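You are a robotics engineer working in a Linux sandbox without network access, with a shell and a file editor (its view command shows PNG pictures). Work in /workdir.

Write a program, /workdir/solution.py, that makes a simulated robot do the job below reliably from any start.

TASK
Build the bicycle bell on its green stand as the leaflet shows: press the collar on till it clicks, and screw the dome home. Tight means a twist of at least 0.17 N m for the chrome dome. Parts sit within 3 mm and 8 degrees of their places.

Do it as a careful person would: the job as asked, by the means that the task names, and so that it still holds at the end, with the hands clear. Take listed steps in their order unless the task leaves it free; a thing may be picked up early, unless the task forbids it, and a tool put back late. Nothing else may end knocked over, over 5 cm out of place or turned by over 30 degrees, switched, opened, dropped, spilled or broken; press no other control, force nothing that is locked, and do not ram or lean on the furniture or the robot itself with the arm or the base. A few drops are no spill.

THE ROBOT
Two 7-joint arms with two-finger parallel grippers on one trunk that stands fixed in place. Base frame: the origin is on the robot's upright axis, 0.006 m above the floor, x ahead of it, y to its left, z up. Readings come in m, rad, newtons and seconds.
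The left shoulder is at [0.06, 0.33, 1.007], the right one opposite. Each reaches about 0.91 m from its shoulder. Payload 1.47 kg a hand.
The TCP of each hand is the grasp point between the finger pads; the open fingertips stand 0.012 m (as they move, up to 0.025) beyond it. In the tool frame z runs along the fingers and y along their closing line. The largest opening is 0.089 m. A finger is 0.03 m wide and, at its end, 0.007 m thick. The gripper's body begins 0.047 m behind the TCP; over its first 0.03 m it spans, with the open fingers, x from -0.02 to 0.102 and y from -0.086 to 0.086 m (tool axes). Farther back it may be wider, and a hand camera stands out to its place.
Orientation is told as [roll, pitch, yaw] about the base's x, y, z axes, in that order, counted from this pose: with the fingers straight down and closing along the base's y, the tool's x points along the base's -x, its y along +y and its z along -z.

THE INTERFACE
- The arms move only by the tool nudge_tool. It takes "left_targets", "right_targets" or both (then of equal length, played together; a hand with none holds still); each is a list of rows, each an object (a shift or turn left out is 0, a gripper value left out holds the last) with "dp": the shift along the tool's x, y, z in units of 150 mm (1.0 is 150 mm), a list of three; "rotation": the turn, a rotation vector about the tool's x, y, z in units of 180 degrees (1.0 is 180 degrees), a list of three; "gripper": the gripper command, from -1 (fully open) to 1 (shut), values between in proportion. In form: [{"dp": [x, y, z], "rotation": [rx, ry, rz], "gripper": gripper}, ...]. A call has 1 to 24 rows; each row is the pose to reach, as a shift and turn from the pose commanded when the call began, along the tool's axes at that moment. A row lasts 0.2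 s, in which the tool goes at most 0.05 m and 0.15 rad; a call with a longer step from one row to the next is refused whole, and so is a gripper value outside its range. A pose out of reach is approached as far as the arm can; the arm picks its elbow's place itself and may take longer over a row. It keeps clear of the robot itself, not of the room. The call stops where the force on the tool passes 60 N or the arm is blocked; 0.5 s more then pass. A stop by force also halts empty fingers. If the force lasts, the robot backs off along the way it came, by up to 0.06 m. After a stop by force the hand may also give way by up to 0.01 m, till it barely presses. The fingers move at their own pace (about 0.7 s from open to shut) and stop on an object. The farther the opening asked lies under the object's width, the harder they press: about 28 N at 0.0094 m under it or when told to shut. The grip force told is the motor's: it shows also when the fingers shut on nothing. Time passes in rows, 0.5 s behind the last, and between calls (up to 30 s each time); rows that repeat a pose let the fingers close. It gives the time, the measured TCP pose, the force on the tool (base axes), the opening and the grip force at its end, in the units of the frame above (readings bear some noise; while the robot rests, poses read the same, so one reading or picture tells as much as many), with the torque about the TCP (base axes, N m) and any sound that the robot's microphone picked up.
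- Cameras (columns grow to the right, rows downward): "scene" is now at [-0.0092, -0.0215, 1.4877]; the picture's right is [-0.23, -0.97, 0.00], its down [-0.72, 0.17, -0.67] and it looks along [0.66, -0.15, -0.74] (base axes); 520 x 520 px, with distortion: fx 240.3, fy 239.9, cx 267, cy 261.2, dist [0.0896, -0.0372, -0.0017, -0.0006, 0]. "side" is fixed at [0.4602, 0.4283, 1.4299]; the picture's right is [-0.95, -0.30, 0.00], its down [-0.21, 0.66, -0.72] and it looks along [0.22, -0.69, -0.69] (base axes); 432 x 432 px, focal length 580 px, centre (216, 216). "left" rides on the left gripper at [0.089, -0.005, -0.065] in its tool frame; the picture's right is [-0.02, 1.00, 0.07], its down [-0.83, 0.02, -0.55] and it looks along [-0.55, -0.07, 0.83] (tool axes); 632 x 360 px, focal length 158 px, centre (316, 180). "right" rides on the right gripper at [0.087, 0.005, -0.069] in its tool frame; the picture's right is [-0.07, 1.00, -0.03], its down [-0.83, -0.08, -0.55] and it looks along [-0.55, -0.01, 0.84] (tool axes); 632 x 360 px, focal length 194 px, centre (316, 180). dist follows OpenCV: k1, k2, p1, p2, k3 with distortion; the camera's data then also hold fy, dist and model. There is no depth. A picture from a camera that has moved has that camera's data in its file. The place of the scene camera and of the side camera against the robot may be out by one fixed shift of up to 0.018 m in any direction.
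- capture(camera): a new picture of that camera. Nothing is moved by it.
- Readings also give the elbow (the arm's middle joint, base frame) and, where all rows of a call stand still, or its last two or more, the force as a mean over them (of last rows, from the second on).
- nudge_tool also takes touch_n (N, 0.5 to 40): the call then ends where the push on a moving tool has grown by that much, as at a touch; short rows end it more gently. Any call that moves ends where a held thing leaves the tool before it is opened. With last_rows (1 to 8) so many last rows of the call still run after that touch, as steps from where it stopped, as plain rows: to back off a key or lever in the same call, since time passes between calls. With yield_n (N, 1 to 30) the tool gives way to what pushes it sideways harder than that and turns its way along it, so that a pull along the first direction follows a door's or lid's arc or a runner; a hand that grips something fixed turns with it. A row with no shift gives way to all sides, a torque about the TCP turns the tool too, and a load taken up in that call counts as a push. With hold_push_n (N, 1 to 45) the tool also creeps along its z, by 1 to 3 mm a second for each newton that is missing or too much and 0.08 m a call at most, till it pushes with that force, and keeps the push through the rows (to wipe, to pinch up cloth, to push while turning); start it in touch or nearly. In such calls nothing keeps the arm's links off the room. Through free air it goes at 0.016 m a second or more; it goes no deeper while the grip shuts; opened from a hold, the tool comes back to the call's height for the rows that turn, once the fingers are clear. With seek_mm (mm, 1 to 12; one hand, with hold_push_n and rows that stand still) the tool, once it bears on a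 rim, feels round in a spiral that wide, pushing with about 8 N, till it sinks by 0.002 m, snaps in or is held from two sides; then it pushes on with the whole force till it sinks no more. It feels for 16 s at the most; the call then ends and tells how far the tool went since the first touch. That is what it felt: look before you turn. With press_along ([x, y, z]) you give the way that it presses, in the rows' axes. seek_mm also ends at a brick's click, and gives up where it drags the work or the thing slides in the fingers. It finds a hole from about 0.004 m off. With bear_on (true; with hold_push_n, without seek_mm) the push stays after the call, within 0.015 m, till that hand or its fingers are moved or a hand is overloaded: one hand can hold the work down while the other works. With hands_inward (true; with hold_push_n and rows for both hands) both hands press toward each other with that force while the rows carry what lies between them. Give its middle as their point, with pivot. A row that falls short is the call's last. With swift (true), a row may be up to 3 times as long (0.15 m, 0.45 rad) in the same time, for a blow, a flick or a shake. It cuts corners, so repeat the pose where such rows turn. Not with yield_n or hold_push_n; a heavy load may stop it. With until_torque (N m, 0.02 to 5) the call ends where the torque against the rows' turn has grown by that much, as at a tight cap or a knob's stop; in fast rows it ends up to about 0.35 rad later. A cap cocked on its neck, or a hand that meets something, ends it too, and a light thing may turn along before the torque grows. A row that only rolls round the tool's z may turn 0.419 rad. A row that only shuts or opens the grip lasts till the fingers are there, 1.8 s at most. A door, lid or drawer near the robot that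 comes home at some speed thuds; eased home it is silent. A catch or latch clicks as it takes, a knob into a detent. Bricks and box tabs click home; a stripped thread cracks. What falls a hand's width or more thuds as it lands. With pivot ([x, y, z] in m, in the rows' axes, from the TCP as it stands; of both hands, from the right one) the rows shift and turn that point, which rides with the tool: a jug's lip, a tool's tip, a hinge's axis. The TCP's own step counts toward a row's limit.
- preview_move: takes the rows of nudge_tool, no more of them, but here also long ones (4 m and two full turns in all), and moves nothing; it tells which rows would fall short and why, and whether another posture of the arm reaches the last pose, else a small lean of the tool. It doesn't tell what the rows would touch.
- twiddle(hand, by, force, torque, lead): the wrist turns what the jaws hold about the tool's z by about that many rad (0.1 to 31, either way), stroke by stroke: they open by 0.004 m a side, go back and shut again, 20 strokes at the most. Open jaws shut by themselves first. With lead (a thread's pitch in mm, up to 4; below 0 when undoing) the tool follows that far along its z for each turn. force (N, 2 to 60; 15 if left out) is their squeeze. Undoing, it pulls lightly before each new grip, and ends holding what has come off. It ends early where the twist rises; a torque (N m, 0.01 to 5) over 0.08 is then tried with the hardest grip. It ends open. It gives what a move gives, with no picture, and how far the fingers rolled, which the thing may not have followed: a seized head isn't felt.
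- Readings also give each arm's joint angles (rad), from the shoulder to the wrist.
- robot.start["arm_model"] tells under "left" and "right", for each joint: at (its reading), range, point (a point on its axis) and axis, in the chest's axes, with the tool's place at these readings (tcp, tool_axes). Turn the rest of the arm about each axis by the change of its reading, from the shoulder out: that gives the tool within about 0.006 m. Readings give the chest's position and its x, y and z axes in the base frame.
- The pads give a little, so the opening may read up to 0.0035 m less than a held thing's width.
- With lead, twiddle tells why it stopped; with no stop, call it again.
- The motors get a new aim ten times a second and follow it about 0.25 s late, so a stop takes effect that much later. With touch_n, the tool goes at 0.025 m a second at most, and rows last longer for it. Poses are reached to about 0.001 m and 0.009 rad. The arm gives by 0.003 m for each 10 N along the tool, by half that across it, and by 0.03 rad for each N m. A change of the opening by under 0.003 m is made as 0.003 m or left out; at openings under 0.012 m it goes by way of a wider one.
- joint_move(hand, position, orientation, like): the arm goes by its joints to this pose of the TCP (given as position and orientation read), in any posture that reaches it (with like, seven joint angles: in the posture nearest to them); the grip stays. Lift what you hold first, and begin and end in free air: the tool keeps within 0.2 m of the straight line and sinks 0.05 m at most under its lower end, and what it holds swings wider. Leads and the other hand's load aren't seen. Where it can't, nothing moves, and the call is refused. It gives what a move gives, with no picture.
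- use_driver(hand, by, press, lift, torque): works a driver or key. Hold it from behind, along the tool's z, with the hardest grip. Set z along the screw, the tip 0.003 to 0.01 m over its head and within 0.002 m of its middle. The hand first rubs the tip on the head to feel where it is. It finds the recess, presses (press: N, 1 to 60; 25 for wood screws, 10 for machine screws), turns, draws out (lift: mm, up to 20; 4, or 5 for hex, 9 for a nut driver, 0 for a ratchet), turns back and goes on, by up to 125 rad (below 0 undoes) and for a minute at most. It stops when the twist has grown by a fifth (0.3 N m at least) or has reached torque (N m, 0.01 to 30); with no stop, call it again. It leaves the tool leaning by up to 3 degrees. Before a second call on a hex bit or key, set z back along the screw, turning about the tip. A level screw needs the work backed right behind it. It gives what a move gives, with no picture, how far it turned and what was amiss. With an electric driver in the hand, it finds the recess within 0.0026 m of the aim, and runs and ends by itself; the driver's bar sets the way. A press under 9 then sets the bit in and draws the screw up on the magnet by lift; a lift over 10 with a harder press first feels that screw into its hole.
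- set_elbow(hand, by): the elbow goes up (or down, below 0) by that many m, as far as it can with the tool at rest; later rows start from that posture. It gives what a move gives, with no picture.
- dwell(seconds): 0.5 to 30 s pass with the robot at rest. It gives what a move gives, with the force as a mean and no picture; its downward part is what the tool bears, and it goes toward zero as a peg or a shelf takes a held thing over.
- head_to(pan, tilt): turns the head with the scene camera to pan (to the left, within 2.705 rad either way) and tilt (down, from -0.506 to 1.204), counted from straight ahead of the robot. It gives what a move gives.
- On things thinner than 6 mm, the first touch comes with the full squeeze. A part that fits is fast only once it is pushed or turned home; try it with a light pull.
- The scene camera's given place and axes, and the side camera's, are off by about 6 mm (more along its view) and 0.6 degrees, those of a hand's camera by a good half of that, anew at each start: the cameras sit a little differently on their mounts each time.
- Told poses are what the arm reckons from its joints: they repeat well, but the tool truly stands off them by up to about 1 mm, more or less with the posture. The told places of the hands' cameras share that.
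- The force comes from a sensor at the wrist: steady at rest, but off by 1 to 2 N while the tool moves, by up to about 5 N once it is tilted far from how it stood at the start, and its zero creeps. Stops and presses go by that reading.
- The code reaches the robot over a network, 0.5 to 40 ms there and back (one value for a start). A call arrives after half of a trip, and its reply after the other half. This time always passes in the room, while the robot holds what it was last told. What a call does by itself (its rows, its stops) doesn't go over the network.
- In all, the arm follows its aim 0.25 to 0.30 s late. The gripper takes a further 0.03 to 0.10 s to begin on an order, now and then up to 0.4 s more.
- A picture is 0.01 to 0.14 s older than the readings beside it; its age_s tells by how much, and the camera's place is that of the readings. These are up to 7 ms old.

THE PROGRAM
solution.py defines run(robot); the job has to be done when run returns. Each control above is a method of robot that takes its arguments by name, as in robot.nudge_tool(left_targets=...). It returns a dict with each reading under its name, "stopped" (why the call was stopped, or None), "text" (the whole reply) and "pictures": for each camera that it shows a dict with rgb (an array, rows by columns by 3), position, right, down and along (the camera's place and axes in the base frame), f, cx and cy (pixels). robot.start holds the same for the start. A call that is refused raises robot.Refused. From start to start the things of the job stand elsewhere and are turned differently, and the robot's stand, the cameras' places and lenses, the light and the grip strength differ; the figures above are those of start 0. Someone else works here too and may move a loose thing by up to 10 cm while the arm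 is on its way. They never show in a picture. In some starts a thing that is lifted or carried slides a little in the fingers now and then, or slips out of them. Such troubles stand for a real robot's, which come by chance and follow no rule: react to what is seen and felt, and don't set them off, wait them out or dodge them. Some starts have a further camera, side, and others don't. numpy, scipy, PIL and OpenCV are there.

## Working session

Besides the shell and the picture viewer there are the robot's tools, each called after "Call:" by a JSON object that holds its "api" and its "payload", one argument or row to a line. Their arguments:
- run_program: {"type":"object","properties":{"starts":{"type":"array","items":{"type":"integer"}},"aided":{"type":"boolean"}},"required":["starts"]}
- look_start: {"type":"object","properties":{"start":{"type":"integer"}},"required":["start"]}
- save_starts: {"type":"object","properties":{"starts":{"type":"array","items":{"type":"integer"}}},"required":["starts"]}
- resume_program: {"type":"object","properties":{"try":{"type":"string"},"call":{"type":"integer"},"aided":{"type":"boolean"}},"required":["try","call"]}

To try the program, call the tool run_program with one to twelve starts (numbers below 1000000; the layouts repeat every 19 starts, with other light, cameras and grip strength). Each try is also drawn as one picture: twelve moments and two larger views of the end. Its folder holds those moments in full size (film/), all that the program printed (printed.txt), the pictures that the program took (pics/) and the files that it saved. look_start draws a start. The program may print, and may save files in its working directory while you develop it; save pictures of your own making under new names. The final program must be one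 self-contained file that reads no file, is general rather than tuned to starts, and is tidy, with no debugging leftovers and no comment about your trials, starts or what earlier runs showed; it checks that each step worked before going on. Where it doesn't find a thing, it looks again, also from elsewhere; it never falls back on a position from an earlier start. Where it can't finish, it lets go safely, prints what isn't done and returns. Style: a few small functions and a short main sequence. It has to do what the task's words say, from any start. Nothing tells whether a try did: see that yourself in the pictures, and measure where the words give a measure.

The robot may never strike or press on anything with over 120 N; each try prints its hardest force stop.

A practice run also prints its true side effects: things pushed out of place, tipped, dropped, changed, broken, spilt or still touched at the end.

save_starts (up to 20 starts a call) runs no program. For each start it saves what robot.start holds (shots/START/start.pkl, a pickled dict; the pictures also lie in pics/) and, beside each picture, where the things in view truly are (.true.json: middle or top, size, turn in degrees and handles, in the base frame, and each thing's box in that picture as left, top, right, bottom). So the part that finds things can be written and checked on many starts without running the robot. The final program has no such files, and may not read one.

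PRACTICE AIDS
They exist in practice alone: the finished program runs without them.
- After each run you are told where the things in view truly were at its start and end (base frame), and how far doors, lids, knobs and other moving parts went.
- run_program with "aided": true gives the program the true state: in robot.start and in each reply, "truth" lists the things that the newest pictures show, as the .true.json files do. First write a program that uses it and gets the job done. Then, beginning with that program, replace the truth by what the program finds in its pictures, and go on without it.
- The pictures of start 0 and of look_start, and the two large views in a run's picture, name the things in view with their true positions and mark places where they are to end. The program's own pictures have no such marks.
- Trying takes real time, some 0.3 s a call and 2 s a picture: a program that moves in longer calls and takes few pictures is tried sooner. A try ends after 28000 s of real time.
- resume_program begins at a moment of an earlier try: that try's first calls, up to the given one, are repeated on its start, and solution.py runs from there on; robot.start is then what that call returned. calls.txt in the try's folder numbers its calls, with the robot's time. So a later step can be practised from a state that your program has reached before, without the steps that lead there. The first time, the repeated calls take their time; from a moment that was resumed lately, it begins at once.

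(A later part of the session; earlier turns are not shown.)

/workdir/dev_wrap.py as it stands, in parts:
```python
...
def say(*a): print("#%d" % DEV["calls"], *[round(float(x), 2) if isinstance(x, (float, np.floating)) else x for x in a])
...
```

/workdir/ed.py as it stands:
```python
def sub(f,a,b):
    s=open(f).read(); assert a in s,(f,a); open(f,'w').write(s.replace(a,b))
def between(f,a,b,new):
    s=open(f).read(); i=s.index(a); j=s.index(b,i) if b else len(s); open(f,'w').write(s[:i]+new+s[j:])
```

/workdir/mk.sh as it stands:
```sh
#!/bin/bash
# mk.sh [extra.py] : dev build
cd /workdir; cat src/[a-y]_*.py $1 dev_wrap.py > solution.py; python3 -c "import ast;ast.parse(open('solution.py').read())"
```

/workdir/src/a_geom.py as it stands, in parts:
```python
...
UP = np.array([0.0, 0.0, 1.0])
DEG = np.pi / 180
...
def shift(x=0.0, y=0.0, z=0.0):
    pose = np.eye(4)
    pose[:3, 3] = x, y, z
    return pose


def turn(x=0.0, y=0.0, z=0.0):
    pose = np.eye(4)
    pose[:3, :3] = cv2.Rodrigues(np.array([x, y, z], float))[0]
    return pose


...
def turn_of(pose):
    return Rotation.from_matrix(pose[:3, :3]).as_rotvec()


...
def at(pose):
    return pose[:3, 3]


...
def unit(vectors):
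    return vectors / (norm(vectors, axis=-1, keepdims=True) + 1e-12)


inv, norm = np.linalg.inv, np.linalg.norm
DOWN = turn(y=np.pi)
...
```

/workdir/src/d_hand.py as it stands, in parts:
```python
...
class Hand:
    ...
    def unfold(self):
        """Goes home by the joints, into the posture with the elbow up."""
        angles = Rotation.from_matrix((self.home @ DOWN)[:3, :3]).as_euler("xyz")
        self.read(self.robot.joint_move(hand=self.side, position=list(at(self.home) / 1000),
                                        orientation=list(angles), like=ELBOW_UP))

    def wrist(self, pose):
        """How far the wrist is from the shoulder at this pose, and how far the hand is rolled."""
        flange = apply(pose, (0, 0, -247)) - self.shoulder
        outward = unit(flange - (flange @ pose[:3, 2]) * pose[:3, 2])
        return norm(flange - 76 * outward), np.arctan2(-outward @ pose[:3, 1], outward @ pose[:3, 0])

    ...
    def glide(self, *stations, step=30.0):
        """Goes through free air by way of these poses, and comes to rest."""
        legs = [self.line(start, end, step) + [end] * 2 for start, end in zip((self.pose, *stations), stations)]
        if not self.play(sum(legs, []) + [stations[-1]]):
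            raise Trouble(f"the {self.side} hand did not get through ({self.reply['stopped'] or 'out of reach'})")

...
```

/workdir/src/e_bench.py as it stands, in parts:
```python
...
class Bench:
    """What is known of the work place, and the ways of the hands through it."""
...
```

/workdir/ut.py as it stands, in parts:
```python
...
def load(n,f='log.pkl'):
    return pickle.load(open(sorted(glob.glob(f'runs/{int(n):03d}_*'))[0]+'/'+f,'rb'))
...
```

View /workdir/v/a.png

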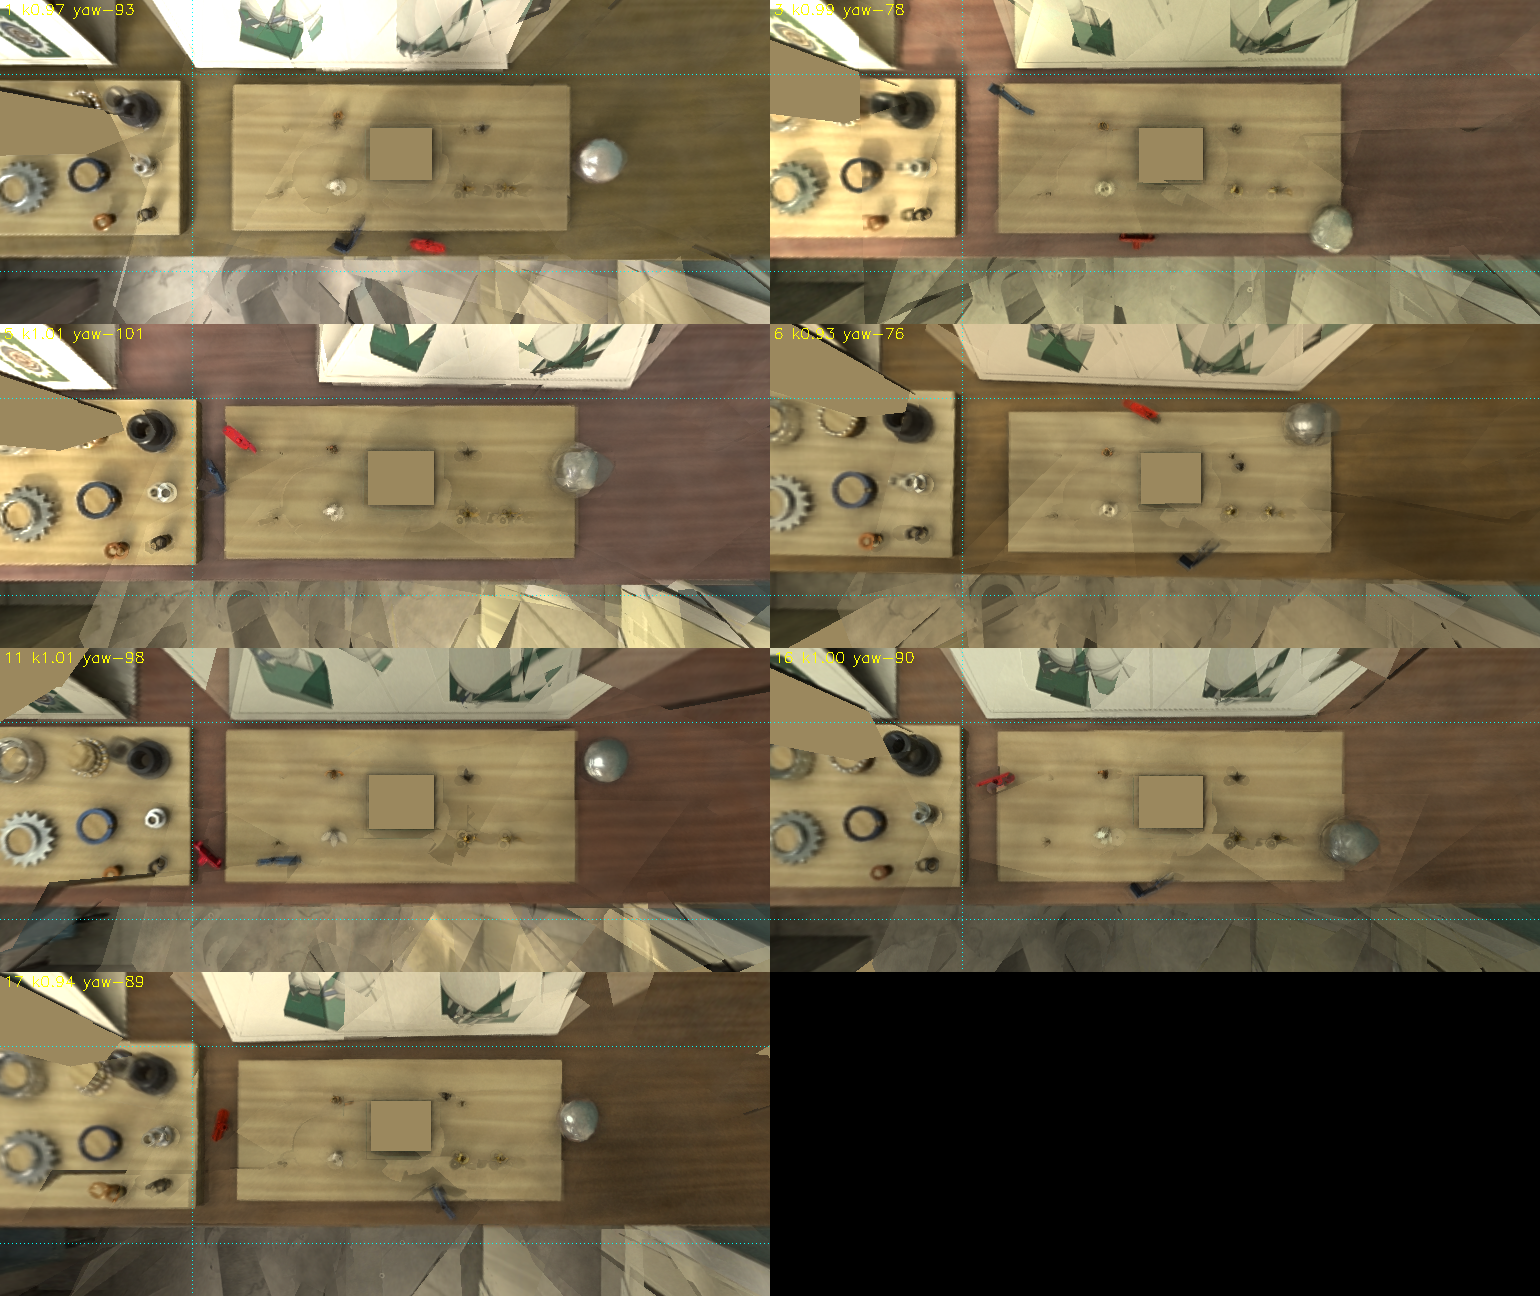

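```bash
cd /workdir && cat > x7.py <<'E'

def prev(hand,poses):
    rows=[{"dp": list(at(step) / 150), "rotation": list(turn_of(step) / np.pi)} for step in inv(hand.pose) @ poses]
    try:
        r=hand.robot._r.preview_move(**{hand.side+'_targets':rows});print({k:v for k,v in r.items() if k not in hand.robot.start or k=='text'})
    except Exception as e: print('refused',e)
def run(robot):
    bench=Bench(robot)
    for h in bench.hands: h.unfold()
    h=bench.hands[1]
    def st(t): say(t,at(h.pose),np.array(h.wrist(h.pose)),np.array(h.reply['right_joint angles']),np.array(h.reply['right_elbow']))
    prev(h,[shift(x=100)@h.pose,shift(x=400)@h.pose,h.pose]);prev(h,[shift(x=100)@h.pose]);prev(h,[h.pose@turn(z=a) for a in (1,2,3,2,1,0,-1,-2,-3,-4,-5)])
    for x,y,yaw,tilt,flip in ((560,-100,0,90,np.pi),(560,-100,30,90,np.pi),(560,-250,-20,70,np.pi),(560,-100,90,50,np.pi),(560,-100,-70,50,np.pi),(560,-100,-70,35,0),(560,-100,110,35,0),(520,-200,180,35,0)):
        g=shift(x,y,900)@turn(z=yaw*DEG)@turn(y=-tilt*DEG)@turn(z=flip)@DOWN
        say(x,y,yaw,tilt,flip,np.array(h.wrist(g)))
        try:
            h.glide(g);st('there')
            h.glide(h.home);st('home')
        except Trouble as e: say(e);st('x');h.unfold()
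E
python3 - <<'E'
from ed import *
sub('/workdir/src/d_hand.py',"outward = unit(flange - (flange @ pose[:3, 2]) * pose[:3, 2])","outward = unit(np.cross(pose[:3, 2], np.cross(UP, flange)))")
E
./mk.sh x7.py; python3 - <<'E'
import json,glob
for s in range(19):
    for f in glob.glob(f'/workdir/shots/{s}/**/*scene*.true.json',recursive=True):
        d=json.load(open(f)); d=d if isinstance(d,list) else d.get('things',d)
        if any(t['name']=='ball cage' for t in d): print([(t['name'],t['size'],t['foot_top_z']) for t in d])
E
```

```text
[('thumb lever', [0.043, 0.039, 0.019], [0.75, 0.769]), ('lever spring', [0.011, 0.011, 0.007], [0.766, 0.774]), ('cog', [0.017, 0.017, 0.009], [0.765, 0.775]), ('spinner', [0.041, 0.011, 0.019], [0.761, 0.78]), ('striker ring', [0.013, 0.012, 0.004], [0.768, 0.772]), ('chrome dome', [0.054, 0.054, 0.021], [0.761, 0.781]), ('black lock nut', [0.015, 0.018, 0.008], [0.766, 0.774]), ('lock washer', [0.021, 0.02, 0.002], [0.77, 0.772]), ('hub cone', [0.024, 0.023, 0.012], [0.765, 0.778]), ('snap ring', [0.043, 0.043, 0.004], [0.769, 0.773]), ('bell base', [0.083, 0.068, 0.082], [0.761, 0.843]), ('driver', [0.048, 0.048, 0.022], [0.761, 0.783]), ('bicycle bell board', [0.408, 0.176, 0.022], [0.75, 0.772]), ('hub sprocket', [0.066, 0.066, 0.009], [0.766, 0.775]), ('ball cage', [0.05, 0.05, 0.006], [0.761, 0.767])]
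[('thumb lever', [0.045, 0.041, 0.02], [0.738, 0.759]), ('lever spring', [0.011, 0.011, 0.008], [0.75, 0.758]), ('cog', [0.017, 0.017, 0.01], [0.755, 0.764]), ('spinner', [0.042, 0.012, 0.02], [0.738, 0.758]), ('striker ring', [0.013, 0.012, 0.004], [0.758, 0.761]), ('striker ring', [0.013, 0.012, 0.004], [0.758, 0.761]), ('collar', [0.012, 0.011, 0.007], [0.75, 0.757]), ('chrome dome', [0.056, 0.056, 0.021], [0.736, 0.775]), ('black lock nut', [0.016, 0.018, 0.008], [0.755, 0.763]), ('lock washer', [0.022, 0.021, 0.002], [0.759, 0.761]), ('hub cone', [0.025, 0.024, 0.013], [0.754, 0.767]), ('snap ring', [0.045, 0.045, 0.004], [0.758, 0.762]), ('driver', [0.05, 0.05, 0.023], [0.75, 0.773]), ('hub sprocket', [0.068, 0.068, 0.009], [0.755, 0.764]), ('ball cage', [0.05, 0.05, 0.005], [0.757, 0.762]), ('bell base', [0.086, 0.07, 0.085], [0.75, 0.835])]
```

Call:
{"api": "run_program", "payload": {
  "starts": [13]
}}

```text
start 13: the program ran to its end; ended at 102 s after 29 calls; force stops 0; side effects: none; picture: runs/016_start13/film.png
truly, at the start (base frame, m): thumb lever middle [0.614, 0.009, 0.769], turned 115.0 degrees; lever spring middle [0.692, -0.13, 0.769], turned -101.0 degrees; cog middle [0.618, -0.115, 0.769], turned -155.0 degrees; spinner middle [0.566, -0.095, 0.769], turned 177.0 degrees; striker ring middle [0.58, -0.281, 0.769], turned -115.0 degrees; striker ring middle [0.57, -0.33, 0.769], turned -93.0 degrees; collar middle [0.654, -0.296, 0.768], turned -101.0 degrees; chrome dome middle [0.664, -0.342, 0.77], turned 81.0 degrees; black lock nut middle [0.615, 0.123, 0.766], turned -97.0 degrees; lock washer middle [0.613, 0.177, 0.767], turned -97.0 degrees; bell base middle [0.639, -0.206, 0.803], turned -101.0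 degrees; hub cone middle [0.673, 0.116, 0.768], turned -97.0 degrees
truly, at the end (base frame, m): thumb lever middle [0.614, 0.009, 0.769], turned 115.0 degrees; lever spring middle [0.692, -0.13, 0.769], turned -101.0 degrees; cog middle [0.618, -0.115, 0.769], turned -155.0 degrees; spinner middle [0.566, -0.095, 0.769], turned 177.0 degrees; striker ring middle [0.58, -0.281, 0.769], turned -115.0 degrees; striker ring middle [0.57, -0.33, 0.769], turned -93.0 degrees; collar middle [0.654, -0.296, 0.768], turned -101.0 degrees; chrome dome middle [0.664, -0.342, 0.77], turned 81.0 degrees; bell base middle [0.639, -0.206, 0.803], turned -101.0 degrees; hub sprocket middle [0.667, 0.277, 0.767], turned -97.0 degrees; lock washer middle [0.613, 0.177, 0.767], turned -97.0 degrees; planet gear middle [0.66, 0.463, 0.766], turned -97.0 degrees; bicycle bell board middle [0.636, -0.206, 0.759], turned -101.0 degrees; snap ring middle [0.672, 0.188, 0.767], turned -97.0 degrees; axle stand middle [0.745, 0.376, 0.818], turned -97.0 degrees; hub gear board middle [0.717, 0.376, 0.759], turned -97.0 degrees
t': 'every row is in reach', 'every row is in reach': ''}
{'text': 'right hand would fall short: row 3, 4 (row 3: joint 7 at its end (1 is at the shoulder); short by 0.0 m and 0.628 rad; another posture of the arm reaches the last pose)', 'right hand would fall short': 'row 3, 4 (row 3: joint 7 at its end (1 is at the shoulder); short by 0.0 m and 0.628 rad; another posture of the arm reaches the last pose)'}
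#2 560 -100 0 90 3.14 [387.75   0.  ]
#4 there [559.2 -99.6 899.3] [387.97   0.  ] [ 0.05  0.39  0.64  2.5  -2.5   1.45  2.77] [ 0.21 -0.29  1.26]
#6 home [ 540.6 -329.2 1062.8] [505.36   1.57] [ 0.13  0.   -0.12  1.76 -0.01  1.38  1.57] [ 0.11 -0.33  1.3 ]
#6 560 -100 30 90 3.14 [355.89   0.  ]
#8 there [559.9 -99.3 900.7] [355.77   0.  ] [ 0.96  0.3  -0.56  2.57  3.04  1.28 -2.95] [ 0.16 -0.24  1.27]
#10 home [ 540.2 -330.2 1061.6] [504.81   1.57] [ 0.15  0.   -0.15  1.76  0.    1.38  1.57] [ 0.11 -0.33  1.3 ]
#10 560 -250 -20 70 3.14 [300.09   0.38]
#11 there [ 560.2 -249.5  900.2] [299.28   0.38] [ 0.05  0.05  0.33  2.53 -2.16  0.85  2.64] [ 0.12 -0.31  1.3 ]
#12 home [ 539.2 -330.  1062.8] [503.27   1.57] [ 0.1  -0.01 -0.1   1.77 -0.01  1.37  1.57] [ 0.11 -0.33  1.3 ]
#12 560 -100 90 50 3.14 [428.32  -1.44]
#14 there [ 560.7 -100.1  899.9] [429.11  -1.44] [ 0.01  0.31  0.15  2.02  1.06  0.98 -2.12] [ 0.2  -0.32  1.27]
#16 home [ 539.4 -330.1 1061.5] [504.11   1.57] [ 0.08  0.   -0.08  1.77  0.    1.37  1.57] [ 0.11 -0.33  1.3 ]
#16 560 -100 -70 50 3.14 [534.21   2.16]
#17 there [560.3 -99.3 899.4] [531.89   2.15] [ 0.65  0.57  0.12  1.6  -0.85  1.48  2.3 ] [ 0.22 -0.2   1.23]
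#18 home [ 539.8 -329.9 1062.8] [505.69   1.58] [ 0.12  0.01 -0.12  1.76 -0.    1.38  1.57] [ 0.11 -0.33  1.3 ]
#18 560 -100 -70 35 0 [517.52  -1.18]
#20 there [ 560.2 -100.5  899.7] [518.24  -1.18] [ 0.43  0.48  0.27  1.66 -0.72  1.33 -0.94] [ 0.22 -0.24  1.24]
#22 home [ 539.7 -329.8 1061. ] [502.34   1.57] [ 0.1  -0.   -0.1   1.78  0.    1.36  1.57] [ 0.11 -0.33  1.3 ]
#22 560 -100 110 35 0 [492.69   1.36]
#23 there [ 559.6 -100.1  900.2] [493.15   1.36] [0.13 0.4  0.09 1.79 0.64 1.14 1.11] [ 0.22 -0.3   1.26]
#24 home [ 540.1 -330.1 1062. ] [504.48   1.57] [ 0.1   0.   -0.1   1.77  0.    1.37  1.57] [ 0.11 -0.33  1.3 ]
#24 520 -200 180 35 0 [569.85   0.18]
#25 there [ 519.7 -200.7  899.1] [569.52   0.18] [0.11 0.61 0.14 1.41 0.06 1.73 0.24] [ 0.27 -0.3   1.22]
#26 home [ 540.2 -330.1 1061.8] [503.96   1.56] [ 0.1   0.   -0.1   1.77  0.01  1.37  1.56] [ 0.11 -0.33  1.3 ]
```

Call:
{"api": "save_starts", "payload": {
  "starts": [19,20,21,22,23,24,25,26,27,28,29,30,31,32,33,34,35,36,37]
}}

```text
shots/19: start.pkl, pics/000_scene.true.json, pics/000_right.true.json, pics/000_left.true.json, pics/000_side.true.json
shots/20: start.pkl, pics/000_scene.true.json, pics/000_right.true.json, pics/000_left.true.json, pics/000_side.true.json
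shots/21: start.pkl, pics/000_scene.true.json, pics/000_right.true.json, pics/000_left.true.json, pics/000_side.true.json
shots/22: start.pkl, pics/000_scene.true.json, pics/000_right.true.json, pics/000_left.true.json, pics/000_side.true.json
shots/23: start.pkl, pics/000_scene.true.json, pics/000_right.true.json, pics/000_left.true.json, pics/000_side.true.json
shots/24: start.pkl, pics/000_scene.true.json, pics/000_right.true.json, pics/000_left.true.json, pics/000_side.true.json
shots/25: start.pkl, pics/000_scene.true.json, pics/000_right.true.json, pics/000_left.true.json, pics/000_side.true.json
shots/26: start.pkl, pics/000_scene.true.json, pics/000_right.true.json, pics/000_left.true.json, pics/000_side.true.json
shots/27: start.pkl, pics/000_scene.true.json, pics/000_right.true.json, pics/000_left.true.json, pics/000_side.true.json
shots/28: start.pkl, pics/000_scene.true.json, pics/000_right.true.json, pics/000_left.true.json, pics/000_side.true.json
shots/29: start.pkl, pics/000_scene.true.json, pics/000_right.true.json, pics/000_left.true.json, pics/000_side.true.json
shots/30: start.pkl, pics/000_scene.true.json, pics/000_right.true.json, pics/000_left.true.json, pics/000_side.true.json
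shots/31: start.pkl, pics/000_scene.true.json, pics/000_right.true.json, pics/000_left.true.json, pics/000_side.true.json
shots/32: start.pkl, pics/000_scene.true.json, pics/000_right.true.json, pics/000_left.true.json, pics/000_side.true.json
shots/33: start.pkl, pics/000_scene.true.json, pics/000_right.true.json, pics/000_left.true.json, pics/000_side.true.json
shots/34: start.pkl, pics/000_scene.true.json, pics/000_right.true.json, pics/000_left.true.json, pics/000_side.true.json
shots/35: start.pkl, pics/000_scene.true.json, pics/000_right.true.json, pics/000_left.true.json, pics/000_side.true.json
shots/36: start.pkl, pics/000_scene.true.json, pics/000_right.true.json, pics/000_left.true.json, pics/000_side.true.json
shots/37: start.pkl, pics/000_scene.true.json, pics/000_right.true.json, pics/000_left.true.json, pics/000_side.true.json
```

```bash
cd /workdir && python3 - <<'E'
import json,glob,numpy as np
def T(s):
    o={}
    for f in glob.glob(f'/workdir/shots/{s}/**/*.true.json',recursive=True):
        d=json.load(open(f)); d=d if isinstance(d,list) else d.get('things',d)
        for t in d: o[t['name']]=t
    return o
for s in range(19):
    l=[]
    for n in (s,s+19):
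        o=T(n);b=o.get('bell base')
        l.append(f"{b and b['centre']} {b and round(1000*np.hypot(b['centre'][0]-.06,.33-abs(b['centre'][1])))} k{o['chrome dome']['size'][0]/.059 if 'chrome dome' in o else 0:.2f} "+' '.join(str(o[m]['tilt']) if m in o else '-' for m in ('thumb lever','spinner','chrome dome','lever spring','cog','collar')))
    print(s,' | '.join(l))
E
```

```text
0 [0.687, -0.121, 0.795] 661 k1.05 0 0 19 0 0 0 | None None k1.05 0 0 19 0 0 0
1 [0.697, -0.024, 0.798] 707 k0.97 90 0 0 0 0 - | [0.697, -0.024, 0.798] 707 k0.97 90 0 12 0 0 0
2 [0.637, -0.201, 0.802] 591 k0.92 0 0 0 0 0 - | [0.637, -0.201, 0.802] 591 k0.92 0 0 0 - 0 -
3 [0.674, 0.125, 0.794] 647 k0.98 0 90 19 0 0 0 | None None k0.98 0 90 19 0 0 0
4 [0.712, 0.091, 0.796] 694 k1.05 0 0 0 0 0 0 | [0.712, 0.091, 0.796] 694 k1.05 0 0 0 0 0 0
5 [0.652, -0.168, 0.808] 614 k1.02 22 0 0 0 0 0 | [0.652, -0.168, 0.808] 614 k1.02 22 0 0 0 0 0
6 [0.678, 0.029, 0.786] 687 k0.93 90 0 0 0 0 0 | [0.678, 0.029, 0.786] 687 k0.93 90 0 0 0 0 0
7 [0.705, -0.223, 0.796] 654 k0.92 0 0 0 0 0 0 | [0.705, -0.223, 0.796] 654 k0.92 0 0 0 - 0 0
8 [0.645, 0.121, 0.796] 621 k1.03 0 0 0 0 0 0 | [0.645, 0.121, 0.796] 621 k1.03 0 0 0 0 0 0
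9 [0.639, 0.179, 0.805] 598 k0.97 0 0 19 0 0 0 | None None k0.97 0 0 19 0 0 0
10 [0.635, -0.175, 0.803] 596 k1.05 0 0 0 0 0 0 | [0.635, -0.175, 0.803] 596 k1.05 0 0 0 0 0 -
11 [0.696, -0.158, 0.801] 659 k1.02 0 90 0 0 0 0 | [0.696, -0.158, 0.801] 659 k1.02 0 40 0 0 0 0
12 [0.657, -0.083, 0.793] 646 k0.95 0 0 14 0 0 0 | [0.657, -0.083, 0.793] 646 k0.95 0 0 15 0 0 0
13 [0.639, -0.206, 0.803] 592 k0.98 0 0 0 0 0 0 | [0.639, -0.206, 0.803] 592 k0.98 0 0 0 0 0 0
14 [0.629, -0.137, 0.792] 601 k1.05 0 0 23 0 0 0 | [0.629, -0.137, 0.792] 601 k1.05 0 0 20 0 0 0
15 None None k1.03 0 0 0 0 0 0 | [0.703, -0.156, 0.793] 666 k1.03 0 0 0 0 0 0
16 [0.704, -0.11, 0.792] 681 k1.00 90 0 0 0 0 0 | [0.704, -0.11, 0.792] 681 k1.00 90 0 0 0 0 0
17 [0.643, -0.082, 0.787] 634 k0.93 0 123 14 0 0 - | [0.643, -0.082, 0.787] 634 k0.93 0 81 13 0 0 0
18 [0.671, -0.127, 0.803] 644 k0.95 0 0 0 0 0 - | [0.671, -0.127, 0.803] 644 k0.95 0 0 0 0 0 0
```

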